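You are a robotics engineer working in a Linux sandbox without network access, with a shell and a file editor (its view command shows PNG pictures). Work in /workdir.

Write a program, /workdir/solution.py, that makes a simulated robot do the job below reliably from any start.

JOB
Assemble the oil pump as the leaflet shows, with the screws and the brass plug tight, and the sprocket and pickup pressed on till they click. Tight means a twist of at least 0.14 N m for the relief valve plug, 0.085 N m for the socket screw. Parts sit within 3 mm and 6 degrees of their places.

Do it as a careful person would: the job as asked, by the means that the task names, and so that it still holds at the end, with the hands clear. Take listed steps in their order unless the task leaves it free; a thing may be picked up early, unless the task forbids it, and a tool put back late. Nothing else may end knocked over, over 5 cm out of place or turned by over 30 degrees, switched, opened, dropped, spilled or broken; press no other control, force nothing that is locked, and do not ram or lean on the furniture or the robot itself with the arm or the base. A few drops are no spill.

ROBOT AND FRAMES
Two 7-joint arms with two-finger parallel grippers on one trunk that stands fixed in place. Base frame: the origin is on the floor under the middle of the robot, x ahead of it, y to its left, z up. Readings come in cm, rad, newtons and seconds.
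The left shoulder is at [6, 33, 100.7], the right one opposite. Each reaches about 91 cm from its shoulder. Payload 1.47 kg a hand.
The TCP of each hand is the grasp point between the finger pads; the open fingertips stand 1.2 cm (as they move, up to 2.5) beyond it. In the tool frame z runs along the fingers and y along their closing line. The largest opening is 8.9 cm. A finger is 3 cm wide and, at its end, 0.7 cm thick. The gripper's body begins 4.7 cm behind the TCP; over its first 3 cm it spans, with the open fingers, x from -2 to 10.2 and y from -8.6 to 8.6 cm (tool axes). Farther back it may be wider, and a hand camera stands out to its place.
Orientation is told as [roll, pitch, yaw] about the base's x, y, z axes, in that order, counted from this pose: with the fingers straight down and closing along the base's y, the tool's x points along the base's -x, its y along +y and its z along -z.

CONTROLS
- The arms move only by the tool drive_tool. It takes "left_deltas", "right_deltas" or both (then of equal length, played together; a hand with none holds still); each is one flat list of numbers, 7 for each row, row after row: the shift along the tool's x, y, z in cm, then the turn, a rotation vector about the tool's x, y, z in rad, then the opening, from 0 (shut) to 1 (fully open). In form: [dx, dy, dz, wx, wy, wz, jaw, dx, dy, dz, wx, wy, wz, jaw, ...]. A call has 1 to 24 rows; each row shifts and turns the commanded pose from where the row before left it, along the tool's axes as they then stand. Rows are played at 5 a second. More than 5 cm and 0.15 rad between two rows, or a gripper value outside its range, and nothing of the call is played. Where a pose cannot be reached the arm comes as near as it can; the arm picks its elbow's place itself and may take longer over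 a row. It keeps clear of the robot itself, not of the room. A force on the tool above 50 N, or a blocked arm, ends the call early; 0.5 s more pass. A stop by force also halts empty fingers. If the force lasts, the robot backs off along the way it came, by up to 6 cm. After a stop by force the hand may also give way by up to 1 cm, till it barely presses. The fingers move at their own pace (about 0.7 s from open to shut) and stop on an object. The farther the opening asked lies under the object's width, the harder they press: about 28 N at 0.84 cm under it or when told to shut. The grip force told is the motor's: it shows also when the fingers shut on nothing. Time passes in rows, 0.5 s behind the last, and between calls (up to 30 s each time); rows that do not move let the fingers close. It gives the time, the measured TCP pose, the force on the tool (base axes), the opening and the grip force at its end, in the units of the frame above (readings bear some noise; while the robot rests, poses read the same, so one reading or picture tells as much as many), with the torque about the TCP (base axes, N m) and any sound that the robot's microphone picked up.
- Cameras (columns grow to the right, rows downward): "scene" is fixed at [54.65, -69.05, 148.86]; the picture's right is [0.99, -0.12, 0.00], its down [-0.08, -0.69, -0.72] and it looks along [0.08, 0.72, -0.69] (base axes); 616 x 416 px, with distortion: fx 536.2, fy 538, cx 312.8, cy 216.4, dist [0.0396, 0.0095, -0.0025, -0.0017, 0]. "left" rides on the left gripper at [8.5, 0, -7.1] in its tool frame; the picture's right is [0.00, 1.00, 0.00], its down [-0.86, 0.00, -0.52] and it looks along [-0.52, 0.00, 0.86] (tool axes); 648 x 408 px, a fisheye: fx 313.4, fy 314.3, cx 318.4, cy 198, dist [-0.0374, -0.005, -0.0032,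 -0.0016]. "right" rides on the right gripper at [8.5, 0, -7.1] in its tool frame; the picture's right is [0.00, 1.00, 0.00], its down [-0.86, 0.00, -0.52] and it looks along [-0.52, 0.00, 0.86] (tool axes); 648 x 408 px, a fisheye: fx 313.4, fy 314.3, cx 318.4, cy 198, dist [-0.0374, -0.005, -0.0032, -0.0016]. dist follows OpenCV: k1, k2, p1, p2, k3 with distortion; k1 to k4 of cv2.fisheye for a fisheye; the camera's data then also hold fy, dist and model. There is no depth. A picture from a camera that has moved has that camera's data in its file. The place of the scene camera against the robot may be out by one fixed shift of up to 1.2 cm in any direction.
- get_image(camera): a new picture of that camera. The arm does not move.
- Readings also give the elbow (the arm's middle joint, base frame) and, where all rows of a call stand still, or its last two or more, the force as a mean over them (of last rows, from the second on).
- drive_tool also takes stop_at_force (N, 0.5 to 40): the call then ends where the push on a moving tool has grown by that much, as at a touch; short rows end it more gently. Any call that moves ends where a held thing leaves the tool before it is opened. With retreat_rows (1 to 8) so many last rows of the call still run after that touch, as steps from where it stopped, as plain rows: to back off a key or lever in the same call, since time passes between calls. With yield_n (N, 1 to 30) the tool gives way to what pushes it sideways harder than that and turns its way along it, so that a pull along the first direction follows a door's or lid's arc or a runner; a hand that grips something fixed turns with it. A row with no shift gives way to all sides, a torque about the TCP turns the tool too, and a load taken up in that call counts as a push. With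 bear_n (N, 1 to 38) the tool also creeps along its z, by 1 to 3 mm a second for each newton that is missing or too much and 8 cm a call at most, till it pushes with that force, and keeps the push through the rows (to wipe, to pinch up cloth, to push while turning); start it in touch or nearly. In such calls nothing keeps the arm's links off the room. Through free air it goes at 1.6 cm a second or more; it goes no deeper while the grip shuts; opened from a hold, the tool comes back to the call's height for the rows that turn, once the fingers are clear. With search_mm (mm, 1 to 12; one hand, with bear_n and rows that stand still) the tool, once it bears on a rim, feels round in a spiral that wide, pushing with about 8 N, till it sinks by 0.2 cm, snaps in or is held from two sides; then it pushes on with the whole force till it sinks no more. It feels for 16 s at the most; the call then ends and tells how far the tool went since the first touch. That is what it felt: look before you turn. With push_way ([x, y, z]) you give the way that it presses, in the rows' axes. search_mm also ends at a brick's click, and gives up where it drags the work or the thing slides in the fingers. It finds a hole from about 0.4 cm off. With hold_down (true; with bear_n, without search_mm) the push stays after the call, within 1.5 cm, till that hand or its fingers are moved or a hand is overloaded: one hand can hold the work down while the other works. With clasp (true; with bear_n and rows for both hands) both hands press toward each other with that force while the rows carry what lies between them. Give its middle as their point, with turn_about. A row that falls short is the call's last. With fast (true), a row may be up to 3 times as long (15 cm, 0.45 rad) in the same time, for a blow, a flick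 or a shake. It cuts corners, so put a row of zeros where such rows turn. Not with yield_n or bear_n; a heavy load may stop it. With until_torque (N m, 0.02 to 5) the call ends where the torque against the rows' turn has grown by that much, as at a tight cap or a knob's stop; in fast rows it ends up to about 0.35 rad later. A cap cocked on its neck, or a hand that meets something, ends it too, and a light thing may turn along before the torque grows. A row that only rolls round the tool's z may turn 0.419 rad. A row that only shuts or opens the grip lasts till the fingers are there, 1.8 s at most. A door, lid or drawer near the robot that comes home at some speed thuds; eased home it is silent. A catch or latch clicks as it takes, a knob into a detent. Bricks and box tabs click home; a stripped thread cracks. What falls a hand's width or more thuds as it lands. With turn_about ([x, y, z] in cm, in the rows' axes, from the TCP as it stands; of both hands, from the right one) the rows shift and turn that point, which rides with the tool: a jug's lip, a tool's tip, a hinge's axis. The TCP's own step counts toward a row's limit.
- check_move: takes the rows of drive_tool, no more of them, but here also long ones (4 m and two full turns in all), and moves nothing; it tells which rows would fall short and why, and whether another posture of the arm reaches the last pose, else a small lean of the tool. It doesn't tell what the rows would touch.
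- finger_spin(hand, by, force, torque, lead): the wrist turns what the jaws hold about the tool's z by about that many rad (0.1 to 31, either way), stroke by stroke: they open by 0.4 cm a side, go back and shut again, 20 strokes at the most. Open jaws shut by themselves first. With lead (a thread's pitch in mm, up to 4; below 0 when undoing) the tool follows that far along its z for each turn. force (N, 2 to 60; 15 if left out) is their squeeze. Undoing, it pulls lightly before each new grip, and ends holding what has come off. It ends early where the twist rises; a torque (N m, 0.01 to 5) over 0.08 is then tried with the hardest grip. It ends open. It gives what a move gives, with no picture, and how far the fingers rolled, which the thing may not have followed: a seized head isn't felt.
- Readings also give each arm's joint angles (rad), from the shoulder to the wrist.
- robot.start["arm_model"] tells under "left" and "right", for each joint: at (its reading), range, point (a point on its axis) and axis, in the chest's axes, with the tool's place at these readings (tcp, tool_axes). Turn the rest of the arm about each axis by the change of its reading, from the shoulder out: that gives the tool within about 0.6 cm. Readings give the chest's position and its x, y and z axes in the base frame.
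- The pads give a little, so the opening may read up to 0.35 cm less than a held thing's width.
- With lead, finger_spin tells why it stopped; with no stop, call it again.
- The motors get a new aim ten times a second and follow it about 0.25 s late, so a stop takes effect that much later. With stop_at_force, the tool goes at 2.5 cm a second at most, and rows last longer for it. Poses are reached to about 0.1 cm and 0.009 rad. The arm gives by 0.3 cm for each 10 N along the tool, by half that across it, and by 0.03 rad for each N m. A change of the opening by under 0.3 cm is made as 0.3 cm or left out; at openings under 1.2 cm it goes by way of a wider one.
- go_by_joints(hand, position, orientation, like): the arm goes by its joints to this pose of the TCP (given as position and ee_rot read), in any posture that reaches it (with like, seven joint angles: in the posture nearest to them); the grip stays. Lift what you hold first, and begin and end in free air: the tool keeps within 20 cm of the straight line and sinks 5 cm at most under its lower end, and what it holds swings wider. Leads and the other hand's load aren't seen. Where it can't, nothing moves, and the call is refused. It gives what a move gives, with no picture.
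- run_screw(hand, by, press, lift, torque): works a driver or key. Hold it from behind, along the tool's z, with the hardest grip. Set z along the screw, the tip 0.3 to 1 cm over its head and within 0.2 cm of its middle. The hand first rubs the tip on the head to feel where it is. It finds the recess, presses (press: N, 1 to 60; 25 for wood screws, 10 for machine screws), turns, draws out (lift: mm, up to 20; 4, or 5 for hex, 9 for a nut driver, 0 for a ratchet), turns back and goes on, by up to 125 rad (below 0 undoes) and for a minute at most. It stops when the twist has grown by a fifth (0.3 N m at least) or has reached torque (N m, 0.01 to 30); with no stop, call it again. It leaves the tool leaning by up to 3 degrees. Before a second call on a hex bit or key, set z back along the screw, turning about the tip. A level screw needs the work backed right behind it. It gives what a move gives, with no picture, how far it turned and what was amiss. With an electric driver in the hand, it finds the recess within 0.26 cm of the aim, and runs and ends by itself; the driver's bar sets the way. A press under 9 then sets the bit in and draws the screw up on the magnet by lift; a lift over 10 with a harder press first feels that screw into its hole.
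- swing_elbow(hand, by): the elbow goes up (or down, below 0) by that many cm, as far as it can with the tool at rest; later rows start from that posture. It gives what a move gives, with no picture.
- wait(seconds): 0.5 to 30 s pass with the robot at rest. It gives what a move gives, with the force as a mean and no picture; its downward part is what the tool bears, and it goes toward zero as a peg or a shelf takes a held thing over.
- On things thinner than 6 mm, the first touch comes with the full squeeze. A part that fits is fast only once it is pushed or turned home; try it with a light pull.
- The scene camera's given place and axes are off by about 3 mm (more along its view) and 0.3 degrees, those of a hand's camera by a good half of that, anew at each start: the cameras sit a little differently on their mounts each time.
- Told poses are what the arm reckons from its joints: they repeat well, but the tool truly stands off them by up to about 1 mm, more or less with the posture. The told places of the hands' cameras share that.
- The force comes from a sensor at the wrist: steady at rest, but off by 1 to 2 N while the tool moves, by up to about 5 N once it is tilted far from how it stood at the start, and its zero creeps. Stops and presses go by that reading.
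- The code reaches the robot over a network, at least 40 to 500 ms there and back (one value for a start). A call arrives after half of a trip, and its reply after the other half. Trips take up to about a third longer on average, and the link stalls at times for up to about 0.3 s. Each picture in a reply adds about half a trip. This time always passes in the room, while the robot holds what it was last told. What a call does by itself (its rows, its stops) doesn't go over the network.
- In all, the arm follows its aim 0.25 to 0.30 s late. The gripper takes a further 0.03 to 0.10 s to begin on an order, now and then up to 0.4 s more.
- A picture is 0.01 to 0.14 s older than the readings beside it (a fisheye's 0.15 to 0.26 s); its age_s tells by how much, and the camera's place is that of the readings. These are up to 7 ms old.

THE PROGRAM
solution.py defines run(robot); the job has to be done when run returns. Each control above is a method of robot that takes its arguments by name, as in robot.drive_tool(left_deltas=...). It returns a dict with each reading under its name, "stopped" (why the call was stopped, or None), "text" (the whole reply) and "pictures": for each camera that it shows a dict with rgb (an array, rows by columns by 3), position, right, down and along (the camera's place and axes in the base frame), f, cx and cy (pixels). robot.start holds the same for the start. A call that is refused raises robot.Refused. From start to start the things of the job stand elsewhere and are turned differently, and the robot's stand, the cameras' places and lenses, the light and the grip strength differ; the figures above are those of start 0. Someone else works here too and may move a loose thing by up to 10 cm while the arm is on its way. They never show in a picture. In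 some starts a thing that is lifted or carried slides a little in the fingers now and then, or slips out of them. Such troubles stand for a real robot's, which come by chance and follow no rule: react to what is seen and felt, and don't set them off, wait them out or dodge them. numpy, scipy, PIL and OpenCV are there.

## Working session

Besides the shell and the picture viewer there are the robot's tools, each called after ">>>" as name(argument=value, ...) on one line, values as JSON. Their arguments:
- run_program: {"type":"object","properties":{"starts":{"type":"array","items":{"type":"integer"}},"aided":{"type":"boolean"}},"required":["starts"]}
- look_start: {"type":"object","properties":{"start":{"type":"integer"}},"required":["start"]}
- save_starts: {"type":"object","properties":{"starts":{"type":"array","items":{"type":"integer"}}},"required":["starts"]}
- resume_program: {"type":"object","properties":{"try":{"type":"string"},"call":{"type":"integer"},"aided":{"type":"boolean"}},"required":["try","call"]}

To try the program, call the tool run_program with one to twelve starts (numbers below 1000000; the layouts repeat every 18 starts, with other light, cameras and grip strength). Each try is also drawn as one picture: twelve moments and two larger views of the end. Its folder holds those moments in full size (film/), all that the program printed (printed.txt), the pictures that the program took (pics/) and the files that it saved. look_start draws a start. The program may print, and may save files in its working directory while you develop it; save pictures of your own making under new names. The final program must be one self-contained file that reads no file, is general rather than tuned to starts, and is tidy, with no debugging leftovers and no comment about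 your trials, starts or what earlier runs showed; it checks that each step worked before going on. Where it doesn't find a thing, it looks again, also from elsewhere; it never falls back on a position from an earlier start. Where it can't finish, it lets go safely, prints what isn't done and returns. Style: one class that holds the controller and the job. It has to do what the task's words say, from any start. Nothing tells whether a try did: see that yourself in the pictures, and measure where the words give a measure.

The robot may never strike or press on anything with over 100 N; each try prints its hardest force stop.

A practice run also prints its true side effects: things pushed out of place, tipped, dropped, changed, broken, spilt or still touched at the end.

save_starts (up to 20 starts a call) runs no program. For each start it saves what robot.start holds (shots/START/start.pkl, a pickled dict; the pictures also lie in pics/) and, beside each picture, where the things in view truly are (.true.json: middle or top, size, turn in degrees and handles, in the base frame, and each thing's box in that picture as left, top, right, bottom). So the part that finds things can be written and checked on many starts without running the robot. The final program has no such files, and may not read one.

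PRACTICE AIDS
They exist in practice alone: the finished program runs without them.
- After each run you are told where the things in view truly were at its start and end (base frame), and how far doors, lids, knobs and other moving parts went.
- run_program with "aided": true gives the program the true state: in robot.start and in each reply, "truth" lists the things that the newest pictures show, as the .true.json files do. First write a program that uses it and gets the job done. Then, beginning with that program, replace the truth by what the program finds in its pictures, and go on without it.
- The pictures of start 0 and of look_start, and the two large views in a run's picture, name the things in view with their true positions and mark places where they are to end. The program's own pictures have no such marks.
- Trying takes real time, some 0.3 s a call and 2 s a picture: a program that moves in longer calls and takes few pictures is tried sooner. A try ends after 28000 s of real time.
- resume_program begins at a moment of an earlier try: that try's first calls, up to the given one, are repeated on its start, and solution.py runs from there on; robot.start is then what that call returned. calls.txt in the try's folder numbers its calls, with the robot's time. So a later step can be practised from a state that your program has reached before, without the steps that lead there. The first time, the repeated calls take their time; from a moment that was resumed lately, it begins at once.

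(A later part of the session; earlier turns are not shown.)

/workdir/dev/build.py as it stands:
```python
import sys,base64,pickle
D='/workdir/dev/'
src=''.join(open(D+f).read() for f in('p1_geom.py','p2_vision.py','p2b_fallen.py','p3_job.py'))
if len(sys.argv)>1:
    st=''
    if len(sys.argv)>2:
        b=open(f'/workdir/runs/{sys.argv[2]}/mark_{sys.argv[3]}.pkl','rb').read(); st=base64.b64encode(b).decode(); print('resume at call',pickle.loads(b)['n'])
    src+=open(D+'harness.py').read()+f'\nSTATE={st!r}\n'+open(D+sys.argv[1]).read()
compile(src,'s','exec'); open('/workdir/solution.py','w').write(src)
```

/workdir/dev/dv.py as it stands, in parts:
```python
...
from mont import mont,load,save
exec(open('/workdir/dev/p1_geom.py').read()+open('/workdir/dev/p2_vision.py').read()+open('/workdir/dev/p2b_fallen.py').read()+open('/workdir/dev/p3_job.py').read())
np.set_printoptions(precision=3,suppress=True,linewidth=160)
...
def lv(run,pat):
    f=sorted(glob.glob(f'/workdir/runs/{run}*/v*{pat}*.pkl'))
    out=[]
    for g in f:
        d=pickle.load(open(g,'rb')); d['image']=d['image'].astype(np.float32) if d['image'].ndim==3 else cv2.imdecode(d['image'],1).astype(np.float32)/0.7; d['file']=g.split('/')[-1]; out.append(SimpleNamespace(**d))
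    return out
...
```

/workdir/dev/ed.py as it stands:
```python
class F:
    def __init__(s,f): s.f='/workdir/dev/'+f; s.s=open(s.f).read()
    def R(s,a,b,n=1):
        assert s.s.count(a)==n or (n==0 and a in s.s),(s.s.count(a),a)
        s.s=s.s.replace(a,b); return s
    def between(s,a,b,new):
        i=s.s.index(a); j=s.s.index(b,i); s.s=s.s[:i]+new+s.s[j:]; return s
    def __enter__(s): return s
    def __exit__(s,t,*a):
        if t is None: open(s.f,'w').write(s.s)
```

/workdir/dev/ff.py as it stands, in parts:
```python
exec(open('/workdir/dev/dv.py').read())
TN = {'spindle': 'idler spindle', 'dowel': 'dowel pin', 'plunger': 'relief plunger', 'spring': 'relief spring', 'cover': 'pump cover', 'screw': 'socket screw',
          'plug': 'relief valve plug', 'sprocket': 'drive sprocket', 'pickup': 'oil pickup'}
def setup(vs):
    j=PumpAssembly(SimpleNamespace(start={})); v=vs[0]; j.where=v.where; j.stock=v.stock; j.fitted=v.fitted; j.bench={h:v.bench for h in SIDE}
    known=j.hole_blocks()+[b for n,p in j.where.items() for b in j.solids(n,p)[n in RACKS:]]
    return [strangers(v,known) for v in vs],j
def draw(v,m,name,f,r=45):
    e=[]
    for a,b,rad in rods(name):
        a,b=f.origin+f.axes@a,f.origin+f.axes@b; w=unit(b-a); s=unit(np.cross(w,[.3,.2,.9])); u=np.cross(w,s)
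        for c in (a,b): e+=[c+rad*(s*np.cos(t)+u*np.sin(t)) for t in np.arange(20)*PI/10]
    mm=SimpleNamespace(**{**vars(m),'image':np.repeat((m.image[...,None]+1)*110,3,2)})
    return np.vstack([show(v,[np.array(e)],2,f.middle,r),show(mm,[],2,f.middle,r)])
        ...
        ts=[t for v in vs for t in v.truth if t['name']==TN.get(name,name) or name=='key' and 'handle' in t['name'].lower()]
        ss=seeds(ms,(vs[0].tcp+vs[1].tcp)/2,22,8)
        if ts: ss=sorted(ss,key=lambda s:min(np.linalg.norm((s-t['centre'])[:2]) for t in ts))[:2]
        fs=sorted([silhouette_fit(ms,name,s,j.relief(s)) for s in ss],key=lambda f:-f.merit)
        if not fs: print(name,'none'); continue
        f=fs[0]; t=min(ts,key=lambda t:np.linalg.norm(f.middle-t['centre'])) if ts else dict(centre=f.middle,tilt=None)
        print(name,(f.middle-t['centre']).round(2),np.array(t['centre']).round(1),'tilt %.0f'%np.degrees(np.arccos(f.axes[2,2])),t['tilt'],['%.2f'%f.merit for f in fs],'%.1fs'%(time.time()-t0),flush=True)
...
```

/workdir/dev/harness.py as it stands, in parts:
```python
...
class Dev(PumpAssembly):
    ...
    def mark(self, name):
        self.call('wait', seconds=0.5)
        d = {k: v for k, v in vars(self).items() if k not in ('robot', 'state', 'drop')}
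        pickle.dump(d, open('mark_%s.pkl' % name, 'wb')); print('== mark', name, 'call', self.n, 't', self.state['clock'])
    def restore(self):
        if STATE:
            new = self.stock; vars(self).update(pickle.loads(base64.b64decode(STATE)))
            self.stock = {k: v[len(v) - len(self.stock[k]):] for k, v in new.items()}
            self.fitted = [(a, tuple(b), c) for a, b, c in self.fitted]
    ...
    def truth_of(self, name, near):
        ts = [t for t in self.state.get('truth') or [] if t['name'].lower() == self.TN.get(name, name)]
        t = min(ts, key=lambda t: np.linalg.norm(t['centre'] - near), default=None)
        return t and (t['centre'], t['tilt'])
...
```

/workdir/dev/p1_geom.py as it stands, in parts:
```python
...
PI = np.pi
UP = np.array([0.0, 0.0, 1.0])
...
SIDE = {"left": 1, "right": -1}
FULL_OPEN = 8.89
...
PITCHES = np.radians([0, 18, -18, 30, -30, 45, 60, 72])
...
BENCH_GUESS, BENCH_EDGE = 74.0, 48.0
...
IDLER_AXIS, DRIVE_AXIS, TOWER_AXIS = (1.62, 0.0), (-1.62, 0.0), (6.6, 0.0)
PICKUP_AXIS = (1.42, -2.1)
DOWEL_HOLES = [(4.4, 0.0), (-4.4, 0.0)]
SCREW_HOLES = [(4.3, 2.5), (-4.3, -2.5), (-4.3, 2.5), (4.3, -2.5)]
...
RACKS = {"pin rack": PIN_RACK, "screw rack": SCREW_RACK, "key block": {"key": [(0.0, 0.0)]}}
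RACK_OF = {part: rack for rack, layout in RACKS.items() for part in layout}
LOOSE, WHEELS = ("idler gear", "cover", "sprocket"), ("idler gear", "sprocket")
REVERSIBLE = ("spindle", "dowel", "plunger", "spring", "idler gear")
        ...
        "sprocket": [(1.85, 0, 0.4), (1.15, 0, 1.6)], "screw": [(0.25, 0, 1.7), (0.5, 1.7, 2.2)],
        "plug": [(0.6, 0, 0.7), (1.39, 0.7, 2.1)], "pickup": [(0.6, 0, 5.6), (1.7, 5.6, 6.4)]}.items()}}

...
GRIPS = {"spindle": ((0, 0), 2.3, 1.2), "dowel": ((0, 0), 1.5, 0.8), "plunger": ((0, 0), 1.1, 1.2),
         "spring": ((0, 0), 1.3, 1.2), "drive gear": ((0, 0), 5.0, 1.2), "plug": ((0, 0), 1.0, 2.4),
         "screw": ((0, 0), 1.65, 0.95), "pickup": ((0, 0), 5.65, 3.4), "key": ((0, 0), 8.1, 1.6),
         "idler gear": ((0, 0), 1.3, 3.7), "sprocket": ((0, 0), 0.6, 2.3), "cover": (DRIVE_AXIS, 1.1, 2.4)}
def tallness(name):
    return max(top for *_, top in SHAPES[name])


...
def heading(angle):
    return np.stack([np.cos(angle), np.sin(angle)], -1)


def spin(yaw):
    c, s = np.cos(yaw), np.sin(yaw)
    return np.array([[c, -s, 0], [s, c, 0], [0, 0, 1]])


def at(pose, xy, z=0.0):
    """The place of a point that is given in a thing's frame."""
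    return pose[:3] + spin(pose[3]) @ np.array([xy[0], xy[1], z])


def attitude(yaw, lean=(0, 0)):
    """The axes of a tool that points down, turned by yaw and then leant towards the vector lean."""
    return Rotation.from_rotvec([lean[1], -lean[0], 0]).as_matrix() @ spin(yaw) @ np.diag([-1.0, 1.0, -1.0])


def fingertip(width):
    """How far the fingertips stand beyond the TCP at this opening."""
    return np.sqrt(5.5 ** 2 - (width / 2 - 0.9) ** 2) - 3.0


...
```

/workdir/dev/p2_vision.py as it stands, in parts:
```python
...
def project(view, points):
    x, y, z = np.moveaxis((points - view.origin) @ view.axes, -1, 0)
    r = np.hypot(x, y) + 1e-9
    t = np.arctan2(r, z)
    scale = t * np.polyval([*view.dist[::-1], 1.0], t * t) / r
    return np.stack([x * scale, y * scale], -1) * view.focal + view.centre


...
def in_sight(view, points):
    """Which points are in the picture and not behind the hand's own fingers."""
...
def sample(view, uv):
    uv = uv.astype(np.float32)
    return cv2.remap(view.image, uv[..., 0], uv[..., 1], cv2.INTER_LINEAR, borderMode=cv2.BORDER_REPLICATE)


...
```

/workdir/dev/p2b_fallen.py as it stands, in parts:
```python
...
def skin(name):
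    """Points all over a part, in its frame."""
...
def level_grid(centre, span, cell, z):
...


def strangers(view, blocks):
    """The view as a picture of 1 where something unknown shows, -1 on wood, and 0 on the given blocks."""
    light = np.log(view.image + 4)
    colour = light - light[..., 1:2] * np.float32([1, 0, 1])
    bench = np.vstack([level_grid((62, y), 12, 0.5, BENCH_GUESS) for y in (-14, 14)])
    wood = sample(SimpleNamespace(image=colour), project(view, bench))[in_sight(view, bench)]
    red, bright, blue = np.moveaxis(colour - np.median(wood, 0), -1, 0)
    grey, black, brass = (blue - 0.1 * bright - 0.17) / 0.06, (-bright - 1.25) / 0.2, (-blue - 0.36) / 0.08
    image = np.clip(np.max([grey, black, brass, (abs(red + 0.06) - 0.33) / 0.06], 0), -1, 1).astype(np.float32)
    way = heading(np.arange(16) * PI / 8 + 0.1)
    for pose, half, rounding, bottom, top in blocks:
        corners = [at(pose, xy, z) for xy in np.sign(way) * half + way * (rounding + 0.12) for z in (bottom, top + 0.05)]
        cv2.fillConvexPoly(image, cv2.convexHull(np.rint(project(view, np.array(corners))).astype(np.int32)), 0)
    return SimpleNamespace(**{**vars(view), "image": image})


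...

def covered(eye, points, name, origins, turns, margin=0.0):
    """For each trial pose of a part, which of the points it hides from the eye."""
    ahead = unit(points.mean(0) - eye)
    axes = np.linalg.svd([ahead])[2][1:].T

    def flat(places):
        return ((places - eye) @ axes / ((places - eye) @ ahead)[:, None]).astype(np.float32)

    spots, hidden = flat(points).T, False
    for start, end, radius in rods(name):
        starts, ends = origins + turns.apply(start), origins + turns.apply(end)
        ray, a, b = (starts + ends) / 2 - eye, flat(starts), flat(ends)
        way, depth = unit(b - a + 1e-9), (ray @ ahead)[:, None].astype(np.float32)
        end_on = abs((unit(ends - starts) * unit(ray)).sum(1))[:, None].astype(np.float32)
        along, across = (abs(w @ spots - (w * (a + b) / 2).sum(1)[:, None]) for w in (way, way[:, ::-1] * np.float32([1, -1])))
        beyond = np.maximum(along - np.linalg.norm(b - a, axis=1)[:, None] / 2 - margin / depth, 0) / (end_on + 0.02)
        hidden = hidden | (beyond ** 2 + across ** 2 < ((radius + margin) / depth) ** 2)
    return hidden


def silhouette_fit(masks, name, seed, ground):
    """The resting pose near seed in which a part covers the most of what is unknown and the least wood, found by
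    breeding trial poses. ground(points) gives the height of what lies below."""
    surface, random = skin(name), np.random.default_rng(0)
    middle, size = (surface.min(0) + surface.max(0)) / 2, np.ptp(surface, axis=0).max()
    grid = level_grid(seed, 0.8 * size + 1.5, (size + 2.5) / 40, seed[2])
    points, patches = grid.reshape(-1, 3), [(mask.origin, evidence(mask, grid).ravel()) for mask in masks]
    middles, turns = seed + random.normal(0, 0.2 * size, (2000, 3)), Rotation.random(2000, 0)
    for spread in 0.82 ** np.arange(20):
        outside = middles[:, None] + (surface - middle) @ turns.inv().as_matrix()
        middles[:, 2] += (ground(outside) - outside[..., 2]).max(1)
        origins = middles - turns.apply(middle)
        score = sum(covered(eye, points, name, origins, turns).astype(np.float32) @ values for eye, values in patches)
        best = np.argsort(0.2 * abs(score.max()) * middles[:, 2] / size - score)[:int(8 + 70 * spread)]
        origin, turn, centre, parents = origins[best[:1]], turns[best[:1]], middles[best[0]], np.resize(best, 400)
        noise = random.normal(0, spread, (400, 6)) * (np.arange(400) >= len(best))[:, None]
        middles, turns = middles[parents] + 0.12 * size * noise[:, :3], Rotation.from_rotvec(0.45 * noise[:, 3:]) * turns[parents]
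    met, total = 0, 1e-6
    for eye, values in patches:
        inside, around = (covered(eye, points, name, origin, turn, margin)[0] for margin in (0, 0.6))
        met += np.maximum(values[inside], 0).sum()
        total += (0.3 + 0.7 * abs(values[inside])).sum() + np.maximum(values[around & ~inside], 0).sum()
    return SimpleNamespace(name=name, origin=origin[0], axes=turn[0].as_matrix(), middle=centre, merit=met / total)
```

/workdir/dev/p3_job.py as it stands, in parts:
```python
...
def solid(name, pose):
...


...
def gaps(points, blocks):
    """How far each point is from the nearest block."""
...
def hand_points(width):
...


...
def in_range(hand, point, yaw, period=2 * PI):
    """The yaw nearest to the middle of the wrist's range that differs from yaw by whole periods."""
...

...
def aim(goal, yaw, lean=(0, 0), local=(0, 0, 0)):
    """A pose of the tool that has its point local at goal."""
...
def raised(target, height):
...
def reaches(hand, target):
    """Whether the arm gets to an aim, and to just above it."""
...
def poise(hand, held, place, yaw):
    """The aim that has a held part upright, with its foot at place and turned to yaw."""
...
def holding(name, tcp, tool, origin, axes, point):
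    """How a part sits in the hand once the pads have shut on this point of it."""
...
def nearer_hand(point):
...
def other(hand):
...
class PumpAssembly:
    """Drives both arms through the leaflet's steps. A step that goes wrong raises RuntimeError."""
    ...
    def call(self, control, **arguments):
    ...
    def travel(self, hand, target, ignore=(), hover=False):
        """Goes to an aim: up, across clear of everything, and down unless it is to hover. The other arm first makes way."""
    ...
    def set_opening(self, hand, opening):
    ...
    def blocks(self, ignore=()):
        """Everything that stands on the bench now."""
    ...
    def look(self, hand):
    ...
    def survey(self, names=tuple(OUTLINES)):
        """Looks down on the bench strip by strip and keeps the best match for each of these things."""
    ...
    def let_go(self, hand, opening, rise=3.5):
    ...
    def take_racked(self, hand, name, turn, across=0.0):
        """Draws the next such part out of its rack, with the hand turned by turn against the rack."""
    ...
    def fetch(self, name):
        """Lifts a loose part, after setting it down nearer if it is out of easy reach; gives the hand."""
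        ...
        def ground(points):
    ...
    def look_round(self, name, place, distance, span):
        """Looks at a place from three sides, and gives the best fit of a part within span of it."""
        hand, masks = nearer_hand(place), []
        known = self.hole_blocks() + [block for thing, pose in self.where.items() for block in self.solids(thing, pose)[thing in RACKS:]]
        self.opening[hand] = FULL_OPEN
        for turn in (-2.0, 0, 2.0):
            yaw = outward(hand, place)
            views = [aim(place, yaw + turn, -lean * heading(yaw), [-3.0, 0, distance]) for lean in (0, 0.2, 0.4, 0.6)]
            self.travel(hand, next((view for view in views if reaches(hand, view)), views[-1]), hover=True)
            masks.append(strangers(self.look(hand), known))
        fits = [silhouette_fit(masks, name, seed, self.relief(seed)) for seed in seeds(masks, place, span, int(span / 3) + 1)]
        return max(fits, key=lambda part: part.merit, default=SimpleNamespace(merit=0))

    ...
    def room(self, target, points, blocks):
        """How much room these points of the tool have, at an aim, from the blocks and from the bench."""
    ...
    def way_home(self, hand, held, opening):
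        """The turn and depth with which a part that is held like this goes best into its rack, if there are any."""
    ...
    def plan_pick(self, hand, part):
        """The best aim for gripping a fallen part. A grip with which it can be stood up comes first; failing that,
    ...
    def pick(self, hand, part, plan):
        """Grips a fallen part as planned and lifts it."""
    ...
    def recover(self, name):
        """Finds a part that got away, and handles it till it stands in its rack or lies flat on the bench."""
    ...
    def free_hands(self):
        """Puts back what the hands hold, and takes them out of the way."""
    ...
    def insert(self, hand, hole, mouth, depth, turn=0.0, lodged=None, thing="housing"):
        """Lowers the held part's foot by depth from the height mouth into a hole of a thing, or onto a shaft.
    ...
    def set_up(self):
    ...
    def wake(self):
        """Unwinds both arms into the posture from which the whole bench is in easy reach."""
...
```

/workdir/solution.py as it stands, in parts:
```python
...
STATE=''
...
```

```bash
cd /workdir/dev && cat > /tmp/e.py <<'EOF'
import sys; sys.path.insert(0,'/workdir/dev')
from ed import F
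with F('p2b_fallen.py') as f:
    f.between('def strangers','def covered','''def strangers(view, name, blocks):
    """The view as a picture of how far each pixel goes from wood (-1) towards the part's colour (1 and more),
    and of whether it is clear of the given blocks."""
    light = np.log(view.image + 4)
    colour = light - light[..., 1:2] * np.float32([1, 0, 1])
    bench = np.vstack([level_grid((62, y), 12, 0.5, BENCH_GUESS) for y in (-14, 14)])
    wood = sample(SimpleNamespace(image=colour), project(view, bench))[in_sight(view, bench)]
    red, bright, blue = np.moveaxis(colour - np.median(wood, 0), -1, 0)
    green, brass, orange = (-red - 0.39) / 0.06, (-blue - 0.25) / 0.07, (red - 0.27) / 0.06
    steel = np.maximum((blue - 0.1 * bright - 0.16) / 0.05, (-bright - 1.25) / 0.2)
    shade = {"spring": green, "plug": brass, "plunger": brass, "key": np.maximum(orange, steel)}.get(name, steel)
    clear, way = np.ones(shade.shape, np.float32), heading(np.arange(16) * PI / 8 + 0.1)
    for pose, half, rounding, bottom, top in blocks:
        corners = [at(pose, xy, z) for xy in np.sign(way) * half + way * (rounding + 0.15) for z in (bottom, top + 0.1)]
        cv2.fillConvexPoly(clear, cv2.convexHull(np.rint(project(view, np.array(corners))).astype(np.int32)), 0)
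    return SimpleNamespace(**{**vars(view), "image": np.dstack([np.maximum(shade, -1), clear]).astype(np.float32)})


def evidence(mask, name, grid):
    """What a picture of strangers shows on a grid of points, from -1 (wood) to 1; what is much wider than the
    part, as a glare is, does not count."""
    shade, clear = np.moveaxis(sample(mask, project(mask, grid)), -1, 0)
    clear = clear * in_sight(mask, grid)
    size = int(1.7 * np.sort(np.ptp(skin(name), axis=0))[1] / np.linalg.norm(grid[0, 1] - grid[0, 0])) | 1
    wide = cv2.morphologyEx(np.where(clear > 0.5, shade, -1).astype(np.float32), cv2.MORPH_OPEN, np.ones((size, size), np.uint8))
    return np.clip(shade - wide - 1, -1, 1) * clear * (wide < 2)


def seeds(masks, name, centre, span, count):
    """The places at which the views agree best that the part is there."""
    grids = np.array([level_grid(centre, span, 0.2, BENCH_GUESS + height) for height in (0.5, 1.2, 2.0, 2.9, 4.0, 6.0)])
    blur = np.sort(np.ptp(skin(name), axis=0))[1] + 0.3
    votes = np.array([cv2.GaussianBlur(sum(evidence(mask, name, grid) for mask in masks), (0, 0), min(blur, 5)) for grid in grids])
    found = []
    while len(found) < count and votes.max() > 0.1 * len(masks):
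        found.append(grids[np.unravel_index(votes.argmax(), votes.shape)])
        votes[np.linalg.norm((grids - found[-1])[..., :2], axis=-1) < 1.8] = -9
    return found


''')
    f.R('''        beyond = np.maximum(along''','''        radius *= 0.92 if radius > 1.3 and name != "pickup" else 1.0
        beyond = np.maximum(along''')
    f.s=f.s[:f.s.index('def silhouette_fit')]+'''def rested(surface, middles, turns, ground, step):
    """Trial poses, let down onto the ground and tipped over till they lie still. The points of surface count
    from the part's centre of mass; ground(points) gives the height of what lies below."""
    tips = np.vstack([np.c_[heading(np.arange(6) * PI / 3), np.zeros(6)], np.zeros(3)])[::-1]
    for angle in step * np.array([1, 1, 0.6, 0.35, 0.2, 0.1]):
        trials = Rotation.from_rotvec(angle * tips).as_matrix()[:, None] @ turns
        outside = middles[:, None] + surface @ trials.swapaxes(-1, -2)
        rises = (ground(outside) - outside[..., 2]).max(-1) + 0.06 * angle * tips.any(1)[:, None]
        turns, middles = trials[rises.argmin(0), np.arange(len(middles))], middles + rises.min(0)[:, None] * UP
    return middles, Rotation.from_matrix(turns)


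def silhouette_fit(masks, name, seed, ground):
    """The resting pose near seed in which a part covers the most of its colour and the least wood, found by
    breeding trial poses."""
    surface, random = skin(name), np.random.default_rng(0)
    middle, size = np.average(surface, 0, np.hypot(surface[:, 0], surface[:, 1])), np.ptp(surface, axis=0).max()
    grid = level_grid(seed, 0.8 * size + 1.5, (size + 2.5) / 40, seed[2])
    points, patches = grid.reshape(-1, 3), [(mask.origin, evidence(mask, name, grid).ravel()) for mask in masks]
    middles, turns = seed + random.normal(0, 0.2 * size, (1200, 3)), Rotation.random(1200, 0)
    for spread in 0.8 ** np.arange(16):
        middles, turns = rested(surface - middle, middles, turns.as_matrix(), ground, 0.03 + 0.3 * spread)
        origins = middles - turns.apply(middle)
        score = sum(covered(eye, points, name, origins, turns).astype(np.float32) @ values for eye, values in patches)
        best = np.argsort(-score)[:int(8 + 70 * spread)]
        origin, turn, centre, parents = origins[best[:1]], turns[best[:1]], middles[best[0]], np.resize(best, 300)
        noise = random.normal(0, spread, (300, 6)) * (np.arange(300) >= len(best))[:, None]
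        middles, turns = middles[parents] + 0.12 * size * noise[:, :3], Rotation.from_rotvec(0.45 * noise[:, 3:]) * turns[parents]
    met, total = 0, 1e-6
    for eye, values in patches:
        inside, around = (covered(eye, points, name, origin, turn, margin)[0] for margin in (0, 0.6))
        met += np.maximum(values[inside], 0).sum()
        total += (0.3 + 0.7 * abs(values[inside])).sum() + np.maximum(values[around & ~inside], 0).sum()
    return SimpleNamespace(name=name, origin=origin[0], axes=turn[0].as_matrix(), middle=centre, merit=met / total)
'''
with F('p1_geom.py') as f:
    f.R('"pickup": [(0.6, 0, 5.6), (1.7, 5.6, 6.4)]','"pickup": [(0.6, 0, 4.9), (1.2, 4.9, 5.6), (1.7, 5.6, 6.4)]')
with F('p3_job.py') as f:
    f.R('strangers(self.look(hand), known)','strangers(self.look(hand), name, known)')
    f.R('seeds(masks, place, span','seeds(masks, name, place, span')
with F('ff.py') as f:
    f.R('def setup(vs):','def setup(vs,name):').R('strangers(v,known)','strangers(v,name,known)').R('setup(vs)\n','setup(vs,name)\n').R('seeds(ms,','seeds(ms,name,')
    f.R("np.repeat((m.image[...,None]+1)*110,3,2)","np.repeat((np.clip(m.image[...,:1],-1,1)*m.image[...,1:]+1)*110,3,2)")
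    f.R("t=min(ts,key=lambda t:np.linalg.norm(f.middle-t['centre']))","f.middle=f.origin+f.axes[:,2]*tallness(name)/2; t=min(ts,key=lambda t:np.linalg.norm(f.middle-t['centre']))")
    f.R("ss=sorted(ss,key=lambda s:min(np.linalg.norm((s-t['centre'])[:2]) for t in ts))[:2]","ss=sorted(ss,key=lambda s:min(np.linalg.norm((s-t['centre'])[:2]) for t in ts))[:1]")
    f.R("if not fs:","if 0 and name=='key': continue\n        if not fs:")
EOF
python3 /tmp/e.py && python3 ff.py 027_start116 027_start117 027_start118
```

```text
spindle [-0.06 -0.34  0.92] [59.8 12.6 76.1] tilt 0 90 ['0.67'] 1.2s
dowel [-1.83 -5.45 -0.35] [60.1 -1.5 75.6] tilt 22 90 ['0.58'] 1.1s
dowel [ 0.28 -2.93 -0.79] [59.4 16.2 76.7] tilt 90 0 ['0.64'] 1.1s
plunger [-0.16  0.08 -0.04] [60.6  6.6 74.6] tilt 90 90 ['0.82'] 1.0s
spring [-0.01  0.03 -0.04] [53.   7.6 74.6] tilt 90 90 ['0.61'] 0.9s
plug [ 0.01 -0.02  0.68] [ 63.9 -18.8  75.8] tilt 180 0 ['0.73'] 1.1s
screw [-0.    0.14 -0.11] [61.9 -8.1 74.4] tilt 82 81 ['0.75'] 1.3s
screw [-0.05  0.09 -0.13] [ 62.8 -11.1  74.4] tilt 82 81 ['0.86'] 1.3s
screw [-0.03  0.02  0.12] [58.5 -9.4 74.4] tilt 69 80 ['0.66'] 1.3s
pickup [-0.09 -0.32 -0.27] [ 63.1 -26.2  76.7] tilt 77 79 ['0.87'] 2.0s
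key [0. 0. 0.] [ 49.  -13.3  76.3] tilt 112 None ['0.55', '0.55', '0.55', '0.54', '0.54', '0.53', '0.53', '0.52'] 15.7s
idler gear [-0.02 -0.09  0.01] [70.4  8.1 75.1] tilt 0 0 ['0.84'] 1.0s
sprocket [11.79  7.3  -0.73] [ 71.  -12.9  75.7] tilt 163 39 ['0.60'] 1.2s
cover [0.07 0.01 0.06] [72.  27.9 75.3] tilt 0 0 ['0.75'] 15.5s
spindle [-0.02  0.1   0.22] [61.  11.1 74.6] tilt 80 90 ['0.78'] 1.1s
dowel [-0.1   0.21  0.01] [57.8  8.4 74.4] tilt 90 90 ['0.85'] 1.0s
dowel [-0.13  0.15 -0.01] [57.8  8.4 74.4] tilt 90 90 ['0.86'] 1.1s
plunger [-0.72 -3.09 -1.25] [64.2 14.5 75.9] tilt 85 59 ['0.52'] 1.0s
spring [ 0.07  0.11 -0.03] [67.4 10.4 74.6] tilt 90 90 ['0.69'] 1.0s
plug [-0.09 -0.02 -0.07] [ 62.1 -13.4  75. ] tilt 0 0 ['0.79'] 1.3s
screw [-0.18 -0.06 -0.15] [62.  -9.1 74.4] tilt 82 81 ['0.87'] 1.3s
screw [-0.16 -0.08 -0.15] [62.  -9.1 74.4] tilt 82 81 ['0.78'] 1.3s
screw [-0.15 -0.1  -0.09] [ 61.8 -19.6  75.9] tilt 82 81 ['0.77'] 1.3s
screw [-0.11  0.01 -0.11] [ 61.8 -19.6  75.9] tilt 82 81 ['0.77'] 1.2s
pickup [-0.14 -0.28 -0.31] [ 62.8 -26.   76.7] tilt 76 78 ['0.85'] 1.8s
key [0. 0. 0.] [90.4  1.9 74.5] tilt 87 None ['0.53', '0.48', '0.46', '0.46', '0.46', '0.44', '0.44', '0.43'] 13.6s
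idler gear [-0.11 -0.08  0.02] [66.1  6.3 75.1] tilt 0 0 ['0.89'] 0.9s
sprocket [ 6.28  7.64 -1.82] [59.4 -1.5 76.5] tilt 180 147 ['0.80'] 1.1s
cover [-1.13  0.49  0.51] [70.4 17.  77.4] tilt 157 24 ['0.73'] 14.1s
spindle [-0.1   0.31 -0.02] [57.7 15.2 76.1] tilt 90 90 ['0.89'] 1.1s
dowel [-2.52 -4.61 -0.36] [61.  -2.  75.6] tilt 19 90 ['0.52'] 1.1s
dowel [-0.14  0.22  0.02] [57.4 19.  75.9] tilt 90 90 ['0.90'] 1.1s
plunger [ 2.47  3.44 -3.76] [61.6  2.8 78.3] tilt 90 0 ['0.00'] 1.0s
spring [-0.04 -0.22  0.48] [62.  10.4 74.6] tilt 0 90 ['0.74'] 0.9s
plug [0.   0.02 0.52] [ 63.9 -18.8  75.8] tilt 21 0 ['0.74'] 1.1s
screw [-0.05 -0.04 -0.04] [66.1 -9.6 74.4] tilt 82 81 ['0.81'] 1.2s
screw [-0.04  0.01 -0.04] [66.1 -9.6 74.4] tilt 82 81 ['0.77'] 1.2s
screw [-0.05 -0.09 -0.02] [ 60.  -15.5  75.1] tilt 180 180 ['0.83'] 1.2s
screw [-0.05 -0.11 -0.02] [ 60.  -15.5  75.1] tilt 180 180 ['0.84'] 1.3s
pickup [-14.8    6.53   1.98] [ 55.9 -32.1  75.2] tilt 180 79 ['0.49'] 1.7s
key [0. 0. 0.] [43.3 -9.9 74.6] tilt 87 None ['0.54', '0.52', '0.51', '0.47', '0.47', '0.47', '0.45', '0.44'] 14.6s
idler gear [-0.18  0.01 -0.02] [66.8  5.5 75.1] tilt 0 0 ['0.86'] 0.9s
sprocket [ 0.03 -0.09 -0.5 ] [ 71.1 -11.8  75.8] tilt 118 44 ['0.92'] 1.2s
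cover [-0.89 -0.26 -0.16] [68.5 16.7 76.3] tilt 153 14 ['0.85'] 14.7s
```

```bash
cd /workdir/dev && cat > /tmp/e.py <<'EOF'
import sys; sys.path.insert(0,'/workdir/dev')
from ed import F
with F('p2b_fallen.py') as f:
    f.R("clear = clear * in_sight(mask, grid)","clear = clear * in_sight(mask, grid) * (grid[..., 0] > BENCH_EDGE)")
    f.R("Rotation.random(1200, 0)\n","Rotation.concatenate([Rotation.identity(150), Rotation.random(1050, 0)])\n")
    f.R("middles, turns = seed + random.normal(0, 0.2 * size, (1200, 3)), Rot","middles = seed + random.normal(0, 0.2 * size, (1200, 3))\n    turns = Rot")
with F('p3_job.py') as f:
    f.R('''            if proper:
                axes = Rotation.from_rotvec(askew * np.cross(attitude(yaw)[:, 1], axes[:, 2])).as_matrix() @ axes
''','''            if proper:
                axes = Rotation.from_rotvec(askew * np.cross(attitude(yaw)[:, 1], axes[:, 2])).as_matrix() @ axes
''')
EOF
python3 /tmp/e.py; cat > pp.py <<'EOF'
exec(open('/workdir/dev/dv.py').read())
v=lv('027_start117','fell spindle')[0]
def part(name,xy,z,yaw,tilt):
    R=Rotation.from_rotvec(np.radians(tilt)*np.append(heading(yaw+PI/2),0)).as_matrix()@spin(yaw)
    s=skin(name); m=np.average(s,0,np.hypot(s[:,0],s[:,1])); o=np.r_[xy,0]-R@m; o[2]+=z-(o+s@R.T)[:,2].min()
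    return SimpleNamespace(name=name,origin=o,axes=R,middle=o+R@m)
for name,tilt,xy,z in [('spindle',90,(52.7,8),74),('dowel',90,(52.7,8),74),('dowel',90,(61.5,19),75.5),('plunger',90,(62,8),74),('spring',90,(62,8),74),('spring',0,(62,8),74),('screw',81,(52.7,-8),74),('screw',180,(62,-12),74),('screw',81,(62,-12),74),('plug',0,(62,-12),74),('plug',180,(62,-12),74),('plug',90,(62,-12),74),('plug',48,(62,-12),74),('pickup',79,(52.7,-8),74),('pickup',180,(62,-12),74),('drive gear',108,(52.7,8),74),('drive gear',90,(52.7,8),74),('drive gear',25,(52.7,8),74),('key',87,(54,-12),74),('sprocket',180,(68,-10),74),('sprocket',120,(68,-10),74),('idler gear',90,(68,8),74),('cover',160,(70,5),74),('cover',20,(70,5),74)]:
    out=[]; t0=time.time()
    for yaw in (0,PI/2,PI,3*PI/4):
        j=PumpAssembly(SimpleNamespace(start={})); j.where={k:p for k,p in v.where.items() if k not in LOOSE}; j.stock={n:list(s) for l in RACKS.values() for n,s in l.items()}
        if name in j.stock: j.stock[name].pop(0)
        h=nearer_hand(xy); p=j.plan_pick(h,part(name,xy,z,yaw,tilt))
        out.append('none' if not p else '%s p%.0f a%.2f w%s'%('P' if p.proper else '-',np.degrees(-p.lean@heading(p.yaw)),p.local[0],(lambda w:'%.2f'%w[1] if w else '')(name in RACK_OF and p.proper and j.way_home(h,p.held,p.opening))))
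    print(name,tilt,xy,' | '.join(out),'%.1fs'%((time.time()-t0)/4),flush=True)
EOF
timeout 550 python3 pp.py
```

```text
spindle 90 (52.7, 8) P p72 a-1.05 w0.75 | P p45 a-1.05 w0.55 | P p72 a-1.05 w0.75 | P p72 a-1.05 w0.75 7.0s
dowel 90 (52.7, 8) P p72 a-1.25 w0.55 | - p0 a0.00 w | P p72 a-1.25 w0.55 | P p72 a-1.25 w0.55 6.0s
dowel 90 (61.5, 19) - p0 a0.00 w | - p0 a0.70 w | - p0 a0.00 w | - p0 a-0.70 w 5.1s
plunger 90 (62, 8) - p0 a0.00 w | - p0 a0.00 w | - p0 a0.00 w | - p0 a0.00 w 7.0s
spring 90 (62, 8) - p0 a0.00 w | - p0 a0.00 w | - p0 a0.00 w | - p0 a0.00 w 6.8s
spring 0 (62, 8) P p0 a0.00 w0.75 | P p0 a0.00 w0.75 | P p0 a0.00 w0.75 | P p0 a0.00 w0.75 9.5s
screw 81 (52.7, -8) - p0 a0.00 w | - p0 a0.00 w | P p60 a-1.25 w0.75 | P p60 a-1.25 w0.75 4.1s
screw 180 (62, -12) - p0 a0.00 w | - p0 a0.00 w | - p0 a0.00 w | - p0 a0.00 w 2.9s
screw 81 (62, -12) - p0 a0.00 w | - p0 a0.00 w | - p0 a0.00 w | - p0 a0.00 w 3.2s
plug 0 (62, -12) P p0 a0.00 w0.55 | P p0 a0.00 w0.55 | P p0 a0.00 w0.55 | P p0 a0.00 w0.55 5.7s
plug 180 (62, -12) - p0 a0.00 w | - p0 a0.00 w | - p0 a0.00 w | - p0 a0.00 w 3.1s
plug 90 (62, -12) P p-18 a-0.70 w0.20 | - p0 a0.00 w | - p0 a0.00 w | - p0 a0.00 w 5.0s
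plug 48 (62, -12) P p-18 a-0.70 w0.20 | P p0 a-0.70 w0.20 | - p0 a-0.70 w | P p0 a-0.70 w0.20 4.5s
pickup 79 (52.7, -8) P p30 a-0.70 w0.75 | P p30 a0.00 w0.75 | P p45 a0.00 w0.75 | P p45 a0.00 w0.75 2.6s
pickup 180 (62, -12) - p0 a0.00 w | - p0 a0.00 w | - p0 a0.00 w | - p0 a0.00 w 3.5s
drive gear 108 (52.7, 8) - p0 a0.00 w | P p60 a-0.70 w0.75 | P p60 a-0.70 w0.75 | P p60 a-0.70 w0.75 3.7s
drive gear 90 (52.7, 8) P p-30 a0.00 w0.75 | P p45 a0.00 w0.75 | P p72 a0.00 w0.75 | P p72 a0.00 w0.75 3.2s
drive gear 25 (52.7, 8) P p0 a0.00 w0.75 | P p0 a0.00 w0.75 | P p0 a0.00 w0.75 | P p0 a0.00 w0.75 5.4s
key 87 (54, -12) P p-18 a0.70 w3.45 | P p-18 a1.05 w2.50 | P p45 a-1.25 w3.45 | P p-18 a1.05 w2.50 1.1s
sprocket 180 (68, -10) - p0 a0.00 w | - p0 a0.00 w | - p0 a0.00 w | - p0 a0.00 w 3.6s
sprocket 120 (68, -10) - p0 a0.70 w | - p0 a0.00 w | - p0 a0.00 w | - p0 a0.00 w 3.9s
idler gear 90 (68, 8) P p18 a-1.25 w | P p30 a-0.70 w | P p18 a-1.25 w | P p30 a0.00 w 7.0s
cover 160 (70, 5) - p0 a0.00 w | - p0 a0.00 w | - p0 a0.00 w | - p0 a0.00 w 0.3s
cover 20 (70, 5) P p0 a-1.05 w | P p0 a-1.05 w | P p0 a1.05 w | P p0 a-1.05 w 0.9s<string>:102: RuntimeWarning: invalid value encountered in sqrt
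```

```bash
cd /workdir/dev && cat > /tmp/e.py <<'EOF'
import sys; sys.path.insert(0,'/workdir/dev')
from ed import F
with F('p3_job.py') as f:
    f.between('    def plan_pick','    def pick(','''    def plan_pick(self, hand, part):
        """The best aim for gripping a fallen part. A grip with which it can be stood up comes first; failing that,
        one that gets it out into the open, and turned over if it is upside down."""
        name, blocks, own, plans = part.name, self.blocks(), solid(part.name, np.zeros(4)), []
        axis, height, width = ((0, 0), 6.9, 0.46) if name == "key" else GRIPS[name]
        ends, ups = [(part.origin, part.axes)], np.array([attitude(0, (-pitch, 0))[2] for pitch in PITCHES])
        if name in REVERSIBLE:
            ends.append((part.origin + tallness(name) * part.axes[:, 2], part.axes * [1, -1, -1]))
        for (origin, axes), turn in product(ends, np.arange(24) * PI / 12):
            yaw = in_range(hand, origin, np.arctan2(axes[1, 2], axes[0, 2]) + turn)
            closing, goal = attitude(yaw)[:, 1], part.middle
            askew, span = closing @ axes[:, 2], 2 * abs((skin(name) @ axes.T + origin - goal) @ closing).max()
            square = abs(askew) < 0.1 and axes[2, 2] > -0.5
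            if square:
                goal, span = origin + axes @ np.append(axis, height + 0.35), width
                axes = Rotation.from_rotvec(askew * np.cross(closing, axes[:, 2])).as_matrix() @ axes
                origin = goal - axes @ np.append(axis, height + 0.35)
            if span + 0.9 > FULL_OPEN:
                continue
            body = hand_points(span + 0.9)
            for pitch, across, depth in product(PITCHES, (0, 0.7, -0.7, 1.05, -1.05, 1.25, -1.25), (0.3, 0.45, 0.7)):
                plan = aim(goal, yaw, -pitch * heading(yaw), [across, 0, fingertip(span) - depth])
                plan.held, plan.opening = holding(name, plan.tcp, plan.tool, origin, axes, goal), span + 0.9
                plan.body, plan.frame, plan.proper = body, (origin, axes), square and plan.held.axes[2, 2] < -0.28
                plan.merit = (0.6 * min(1.5 - abs(across), depth, 0.6) - 0.15 * abs(pitch) - 0.6 * abs(askew * (1 - askew ** 2))
                              + min((ups @ plan.held.axes[:, 2]).max(), 0.9 if name in LOOSE else 0.1)
                              - 0.02 * abs(across) + self.random.normal(0, 0.01))
                if (reaches(hand, plan) and self.room(plan, body, blocks) > 0.03
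                        and gaps((body - plan.held.foot) @ plan.held.axes, own).min() > 0.1):
                    plan.merit += min(self.room(raised(plan, 0.4), body, blocks), 0.4)
                    plans.append(plan)
        for plan in sorted(plans, key=lambda plan: 0.3 * plan.held.axes[2, 2] - plan.merit)[:300]:
            if plan.proper and (name not in RACK_OF or self.way_home(hand, plan.held, plan.opening)):
                return plan
        for plan in plans:
            plan.proper = False
        return max(plans, key=lambda plan: plan.merit, default=None)

''')
    f.R('''        for plan in sorted(plans, key=lambda plan: 0.3 * plan.held.axes[2, 2] - plan.merit)[:300]:
            if plan.proper and (name not in RACK_OF or self.way_home(hand, plan.held, plan.opening)):
''','''        for plan in sorted((plan for plan in plans if plan.proper), key=lambda plan: 0.3 * plan.held.axes[2, 2] - plan.merit)[:40]:
            if name not in RACK_OF or self.way_home(hand, plan.held, plan.opening):
''')
EOF
python3 /tmp/e.py; cat > e13.py <<'EOF'
import sys
class X(Dev):
    dropat=None
    def drive(self, hand, rows, **o):
        if self.dropat is None: return super().drive(hand, rows, **o)
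        k=int(self.dropat*len(rows)); w=self.width(hand); self.dropat=None; name=self.held[hand].name; self.held[hand]=None
        rows=np.vstack([rows[:k+2],np.zeros((2,6))]); jaw=np.where(np.arange(len(rows))>=k,(w+0.6)/FULL_OPEN,0)
        self.call('drive_tool',**{hand+'_deltas':np.c_[rows,jaw][-24:].ravel().tolist()}); self.last_place=self.pose(hand)[0]
        self.set_opening(hand,0); raise RuntimeError('dropped')
TODO=[('left','spindle',IDLER_AXIS,3.4,0),('right','screw',SCREW_HOLES[0],4.2,-PI/2),('left','drive gear',DRIVE_AXIS,3.4,0.3),('left','dowel',DOWEL_HOLES[0],3.4,0),('right','plug',TOWER_AXIS,5.3,-PI/2),('left','plunger',TOWER_AXIS,5.3,0),
  ('right','pickup',PICKUP_AXIS,5.0,-PI/2),('left','spring',TOWER_AXIS,5.3,0),(None,'idler gear',IDLER_AXIS,3.4,0),(None,'sprocket',DRIVE_AXIS,7.4,-PI/2),(None,'cover',(-9,0),7.3,0),('right','key',(0,-7.5),1.2,0)]
def run(robot):
    o=sys.stdout; sys.stdout=open('log.txt','w',buffering=1); res=[]
    j=X(robot); j.restore()
    if not STATE: j.wake(); j.survey(); j.set_up(); j.mark('3')
    rng=np.random.default_rng(int(abs(j.where['housing'][0])*1000))
    for k,(hand,name,hole,z,turn) in enumerate(TODO):
        if k<j.done: continue
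        print('##',name); t0=j.state['clock']
        try:
            try:
                if hand: j.take_racked(hand,name,{'plug':-2*PI/3,'screw':PI,'pickup':PI}.get(name,-PI/2))
                else: hand=j.fetch(name)
                H=j.where['housing']; j.dropat=rng.uniform(0.0,0.7); f=j.dropat; j.busy=hand if j.busy!=other(hand) else j.busy
                j.travel(hand,poise(hand,j.held[hand],at(H,hole,z+1),H[3]+turn))
            except RuntimeError as e:
                if str(e)!='dropped': raise
            print('DROP',name,'%.2f'%f,j.last_place,j.truth_of(name,j.last_place)); j.done=k; j.mark('d%d'%k)
            for tries in range(3):
                try: j.free_hands(); j.recover(name); res.append('%s ok%d %.0fs'%(name,tries,j.state['clock']-t0)); break
                except RuntimeError as e: print('!!',e); err=e
            else: res.append('%s FAIL %s'%(name,err)); j.free_hands()
        except Exception as e:
            traceback.print_exc(file=sys.stdout); res.append('%s ERR %r'%(name,e)); j.dropat=None
            for h in SIDE: j.held[h]=None; j.let_go(h,5.0,6)
        print('RESULT',res[-1]); j.done=k+1; j.mark('e%d'%k)
    sys.stdout=o; print(res)
EOF
timeout 100 python3 pp.py | head -8; python3 build.py e13.py
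```

```text
spindle 90 (52.7, 8) P p72 a-1.05 w0.75 | P p45 a-1.05 w0.55 | P p72 a-1.05 w0.75 | P p72 a-1.05 w0.75 12.8s
dowel 90 (52.7, 8) P p72 a-1.25 w0.55 | - p0 a0.00 w | P p72 a-1.25 w0.55 | P p72 a-1.25 w0.55 11.3s
```

>>> run_program(starts=[117,118], aided=true)

```text
start 117: the program ran to its end; ended at 9054 s after 4485 calls; force stops 0; side effects: op drive on the floor; op key on the floor; bp scrap was pushed out of place; picture: runs/029_start117/film.png
truly, at the start (base frame, cm): pump housing middle [71.9, -0.3, 76.7], turned -126.0 degrees; dowel pin middle [59.0, 23.0, 75.9], turned -90.0 degrees; dowel pin middle [59.0, 19.0, 75.9], turned -90.0 degrees; idler spindle middle [59.0, 14.5, 76.2], turned -90.0 degrees; idler gear middle [70.4, 12.8, 75.1], turned -75.0 degrees; drive gear middle [64.0, 14.5, 78.2], turned -90.0 degrees; relief plunger middle [64.0, 23.0, 75.6], turned -90.0 degrees; relief spring middle [64.0, 19.0, 75.8], turned -90.0 degrees; pump cover middle [78.5, 21.9, 75.3], turned -90.0 degrees; socket screw middle [58.9, -18.1, 75.8], turned -90.0 degrees; socket screw middle [58.9, -21.7, 75.8], turned -90.0 degrees; socket screw middle [58.9, -25.3, 75.8], turned -90.0 degrees; socket screw middle [58.9, -28.9, 75.8], turned -90.0 degrees; relief valve plug middle [63.9, -18.7, 75.8], turned -90.0 degrees; drive sprocket middle [66.1, -13.6, 74.8], turned -82.0 degrees; oil pickup middle [63.9, -23.9, 77.9], turned -90.0 degrees
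truly, at the end (base frame, cm): 
['spindle FAIL the left hand met something on its way to the spindle', 'screw FAIL the screw does not go into its place', 'drive gear FAIL the right hand met something on its way to the drive gear', 'dowel FAIL the dowel is nowhere to be seen', 'plug ok0 132s', 'plunger FAIL the left hand met something on its way to the plunger', 'pickup FAIL the pickup does not get back to its place', 'spring FAIL the spring lies where no hand gets at it', 'idler gear ok0 102s', 'sprocket ok0 76s', "cover ERR RuntimeError('the left hand met something on its way down')", 'key FAIL the right hand did not get hold of the key']

start 118: the program ran to its end; ended at 8105 s after 3704 calls; force stops 2, the hardest at 51 N; side effects: op drive on the floor; picture: runs/029_start118/film.png
truly, at the start (base frame, cm): pump housing middle [64.6, -1.1, 76.7], turned -81.0 degrees; dowel pin middle [59.0, 23.0, 75.9], turned -90.0 degrees; dowel pin middle [59.0, 19.0, 75.9], turned -90.0 degrees; idler spindle middle [59.0, 14.5, 76.2], turned -90.0 degrees; idler gear middle [78.1, 12.8, 75.1], turned -76.0 degrees; drive gear middle [64.0, 14.5, 78.2], turned -90.0 degrees; relief plunger middle [64.0, 23.0, 75.6], turned -90.0 degrees; relief spring middle [64.0, 19.0, 75.8], turned -90.0 degrees; pump cover middle [71.5, 22.1, 75.3], turned -90.0 degrees; socket screw middle [58.9, -18.1, 75.8], turned -90.0 degrees; socket screw middle [58.9, -21.7, 75.8], turned -90.0 degrees; socket screw middle [58.9, -25.3, 75.8], turned -90.0 degrees; socket screw middle [58.9, -28.9, 75.8], turned -90.0 degrees; relief valve plug middle [63.9, -18.7, 75.8], turned -90.0 degrees; drive sprocket middle [77.0, -9.8, 74.8], turned -72.0 degrees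; oil pickup middle [63.9, -23.9, 77.9], turned -90.0 degrees
truly, at the end (base frame, cm): pump housing middle [60.1, -2.3, 76.7], turned -91.0 degrees; dowel pin middle [59.0, 23.0, 75.9], turned -90.0 degrees; dowel pin middle [59.0, 19.0, 75.9], turned 80.0 degrees; idler spindle middle [59.0, 14.5, 76.2], turned 180.0 degrees; idler gear middle [73.8, 8.3, 75.1], turned -89.0 degrees; drive gear middle [35.1, -42.9, 1.9], turned 144.0 degrees; relief plunger middle [59.5, 10.6, 74.6], turned -69.0 degrees; relief spring middle [64.0, 19.0, 75.8], turned 68.0 degrees; pump cover middle [52.9, 14.1, 76.1], turned -83.0 degrees; socket screw middle [57.4, -18.7, 75.9], turned -89.0 degrees; socket screw middle [54.0, -25.6, 74.4], turned -83.0 degrees; socket screw middle [58.9, -25.3, 75.8], turned -90.0 degrees; socket screw middle [58.9, -28.9, 75.8], turned -90.0 degrees; relief valve plug middle [63.9, -18.7, 75.8], turned 97.0 degrees; drive sprocket middle [70.6, -10.4, 74.8], turned -88.0 degrees; oil pickup middle [63.9, -24.0, 77.9], turned 15.0 degrees
['spindle ok0 158s', 'screw FAIL the screw is nowhere to be seen', 'drive gear FAIL the left hand did not get hold of the drive gear', 'dowel FAIL the dowel is nowhere to be seen', 'plug ok2 1300s', 'plunger FAIL the left hand met something on its way to the plunger', 'pickup FAIL the pickup does not get back to its place', 'spring FAIL the spring is nowhere to be seen', "idler gear ERR RuntimeError('the left arm fell short of its aim')", 'sprocket ok0 134s', 'cover ok0 266s', 'key FAIL the right hand did not get hold of the key']
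```

```bash
cd /workdir/runs && grep -v "match\[\|^      \[.*touch\|== mark" 029_start117/log.txt | cut -c1-200 | awk '/## screw/{exit} {print}' | tail -n +8 | head -70
```

```text
   round[104] spindle [56.29  5.32 74.56] 0.62 [56.33  5.11 74.56] tilt 90 TRUE ([56.3, 5.3, 74.6], 90)
   plan_pick left aside -0.2 pitch 0 [0. 0. 2.] open 4.1 False 11s
   grip left spindle 3.0 [-0.57 -0.43  0.28] [-0.39  1.45  2.  ]
      true[111 208s] spindle [-0.23  0.01 -0.05] tilt 90 w 3.0 F 28.0
      true[114 217s] spindle [-0.17  0.04  0.03] tilt 100 w 3.0 F 28.1
   laid [52.7   8.   74.93] pitch 18
   round[128] spindle [52.7  8.  75. ] 0.88 [52.71  7.63 74.55] tilt 90 TRUE ([52.7, 7.5, 74.6], 90)
   round[138] spindle [52.71  7.63 74.55] 0.82 [52.67  7.65 74.56] tilt 90 TRUE ([52.7, 7.5, 74.6], 90)
   plan_pick left aside 0.2 pitch 72 [-1.05  0.    2.04] open 2.1 True 14s
   grip left spindle 1.2 [-0.69 -0.2   0.29] [-0.26  0.01  4.6 ]
      true[147 296s] spindle [0.07 0.09 0.05] tilt 90 w 1.2 F 27.4
      true[150 303s] spindle [0.11 0.05 0.05] tilt 179 w 1.2 F 27.7
   inserted pin rack 0.71 of 0.75 calls 3 [ 0.   -0.02]
   round[164] spindle [58.96 14.59 75.  ] 0.56 [47.66  6.51 74.54] tilt 90 TRUE ([59.0, 14.5, 76.2], 180)
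   round[174] spindle [58.  0. 75.] 0.54 [47.77 11.8  74.55] tilt 90 TRUE ([59.0, 14.5, 76.2], 180)
   round[184] spindle [58. 20. 75.] 0.57 [47.48 31.21 74.53] tilt 90 TRUE ([59.0, 14.5, 76.2], 180)
   round[194] spindle [ 58. -20.  75.] 0.51 [ 47.42 -25.45  74.52] tilt 90 TRUE ([59.0, 14.5, 76.2], 180)
   round[204] spindle [70.  0. 75.] 0.41 [59.04 14.46 76.22] tilt 0 TRUE ([59.0, 14.5, 76.2], 180)
   round[214] spindle [70. 20. 75.] 0.50 [86.19  5.93 74.56] tilt 90 TRUE ([59.0, 14.5, 76.2], 180)
   round[224] spindle [ 70. -20.  75.] 0.50 [ 89.52 -12.52  75.46] tilt 0 TRUE ([59.0, 14.5, 76.2], 180)
   round[234] spindle [47.48 31.21 74.53] 0.00
   round[244] spindle [47.66  6.51 74.54] 0.00
   round[254] spindle [47.77 11.8  74.55] 0.00
!! the spindle is nowhere to be seen
   round[270] spindle [58.96 14.59 75.  ] 0.54 [47.67 -0.65 74.53] tilt 90 TRUE ([59.0, 14.5, 76.2], 180)
   round[280] spindle [58.  0. 75.] 0.53 [47.67 12.47 74.51] tilt 90 TRUE ([59.0, 14.5, 76.2], 180)
   round[290] spindle [58. 20. 75.] 0.55 [47.51 30.46 74.54] tilt 90 TRUE ([59.0, 14.5, 76.2], 180)
   round[300] spindle [ 58. -20.  75.] 0.54 [ 47.44 -27.91  74.52] tilt 90 TRUE ([59.0, 14.5, 76.2], 180)
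   round[310] spindle [70.  0. 75.] 0.39 [58.92 14.54 76.22] tilt 0 TRUE ([59.0, 14.5, 76.2], 180)
   round[320] spindle [70. 20. 75.] 0.55 [86.12  5.92 74.51] tilt 90 TRUE ([59.0, 14.5, 76.2], 180)
   round[330] spindle [ 70. -20.  75.] 0.53 [ 89.5  -12.51  75.46] tilt 0 TRUE ([59.0, 14.5, 76.2], 180)
   round[340] spindle [86.12  5.92 74.51] 0.67 [86.57  1.49 74.51] tilt 90 TRUE ([59.0, 14.5, 76.2], 180)
   plan_pick left aside -0.5 pitch 72 [-1.05  0.    2.16] open 4.1 False 1s
      [341 734s] drive_tool stopped in row 23 (left hand): the arm was blocked (forearm on something outside) 
!! the left arm was stopped on its way: stopped in row 23 (left hand): the arm was blocked (forearm on something outside); the commanded pose is now the measured one
   round[357] spindle [86.57  1.49 75.  ] 0.63 [89.53 15.46 74.51] tilt 90 TRUE ([59.0, 14.5, 76.2], 180)
   round[367] spindle [89.53 15.46 74.51] 0.69 [87.96 14.12 74.53] tilt 90 TRUE ([59.0, 14.5, 76.2], 180)
   plan_pick left aside 0.5 pitch 72 [-1.05  0.    2.01] open 4.1 False 2s
!! the left hand met something on its way to the spindle
RESULT spindle FAIL the left hand met something on its way to the spindle
```

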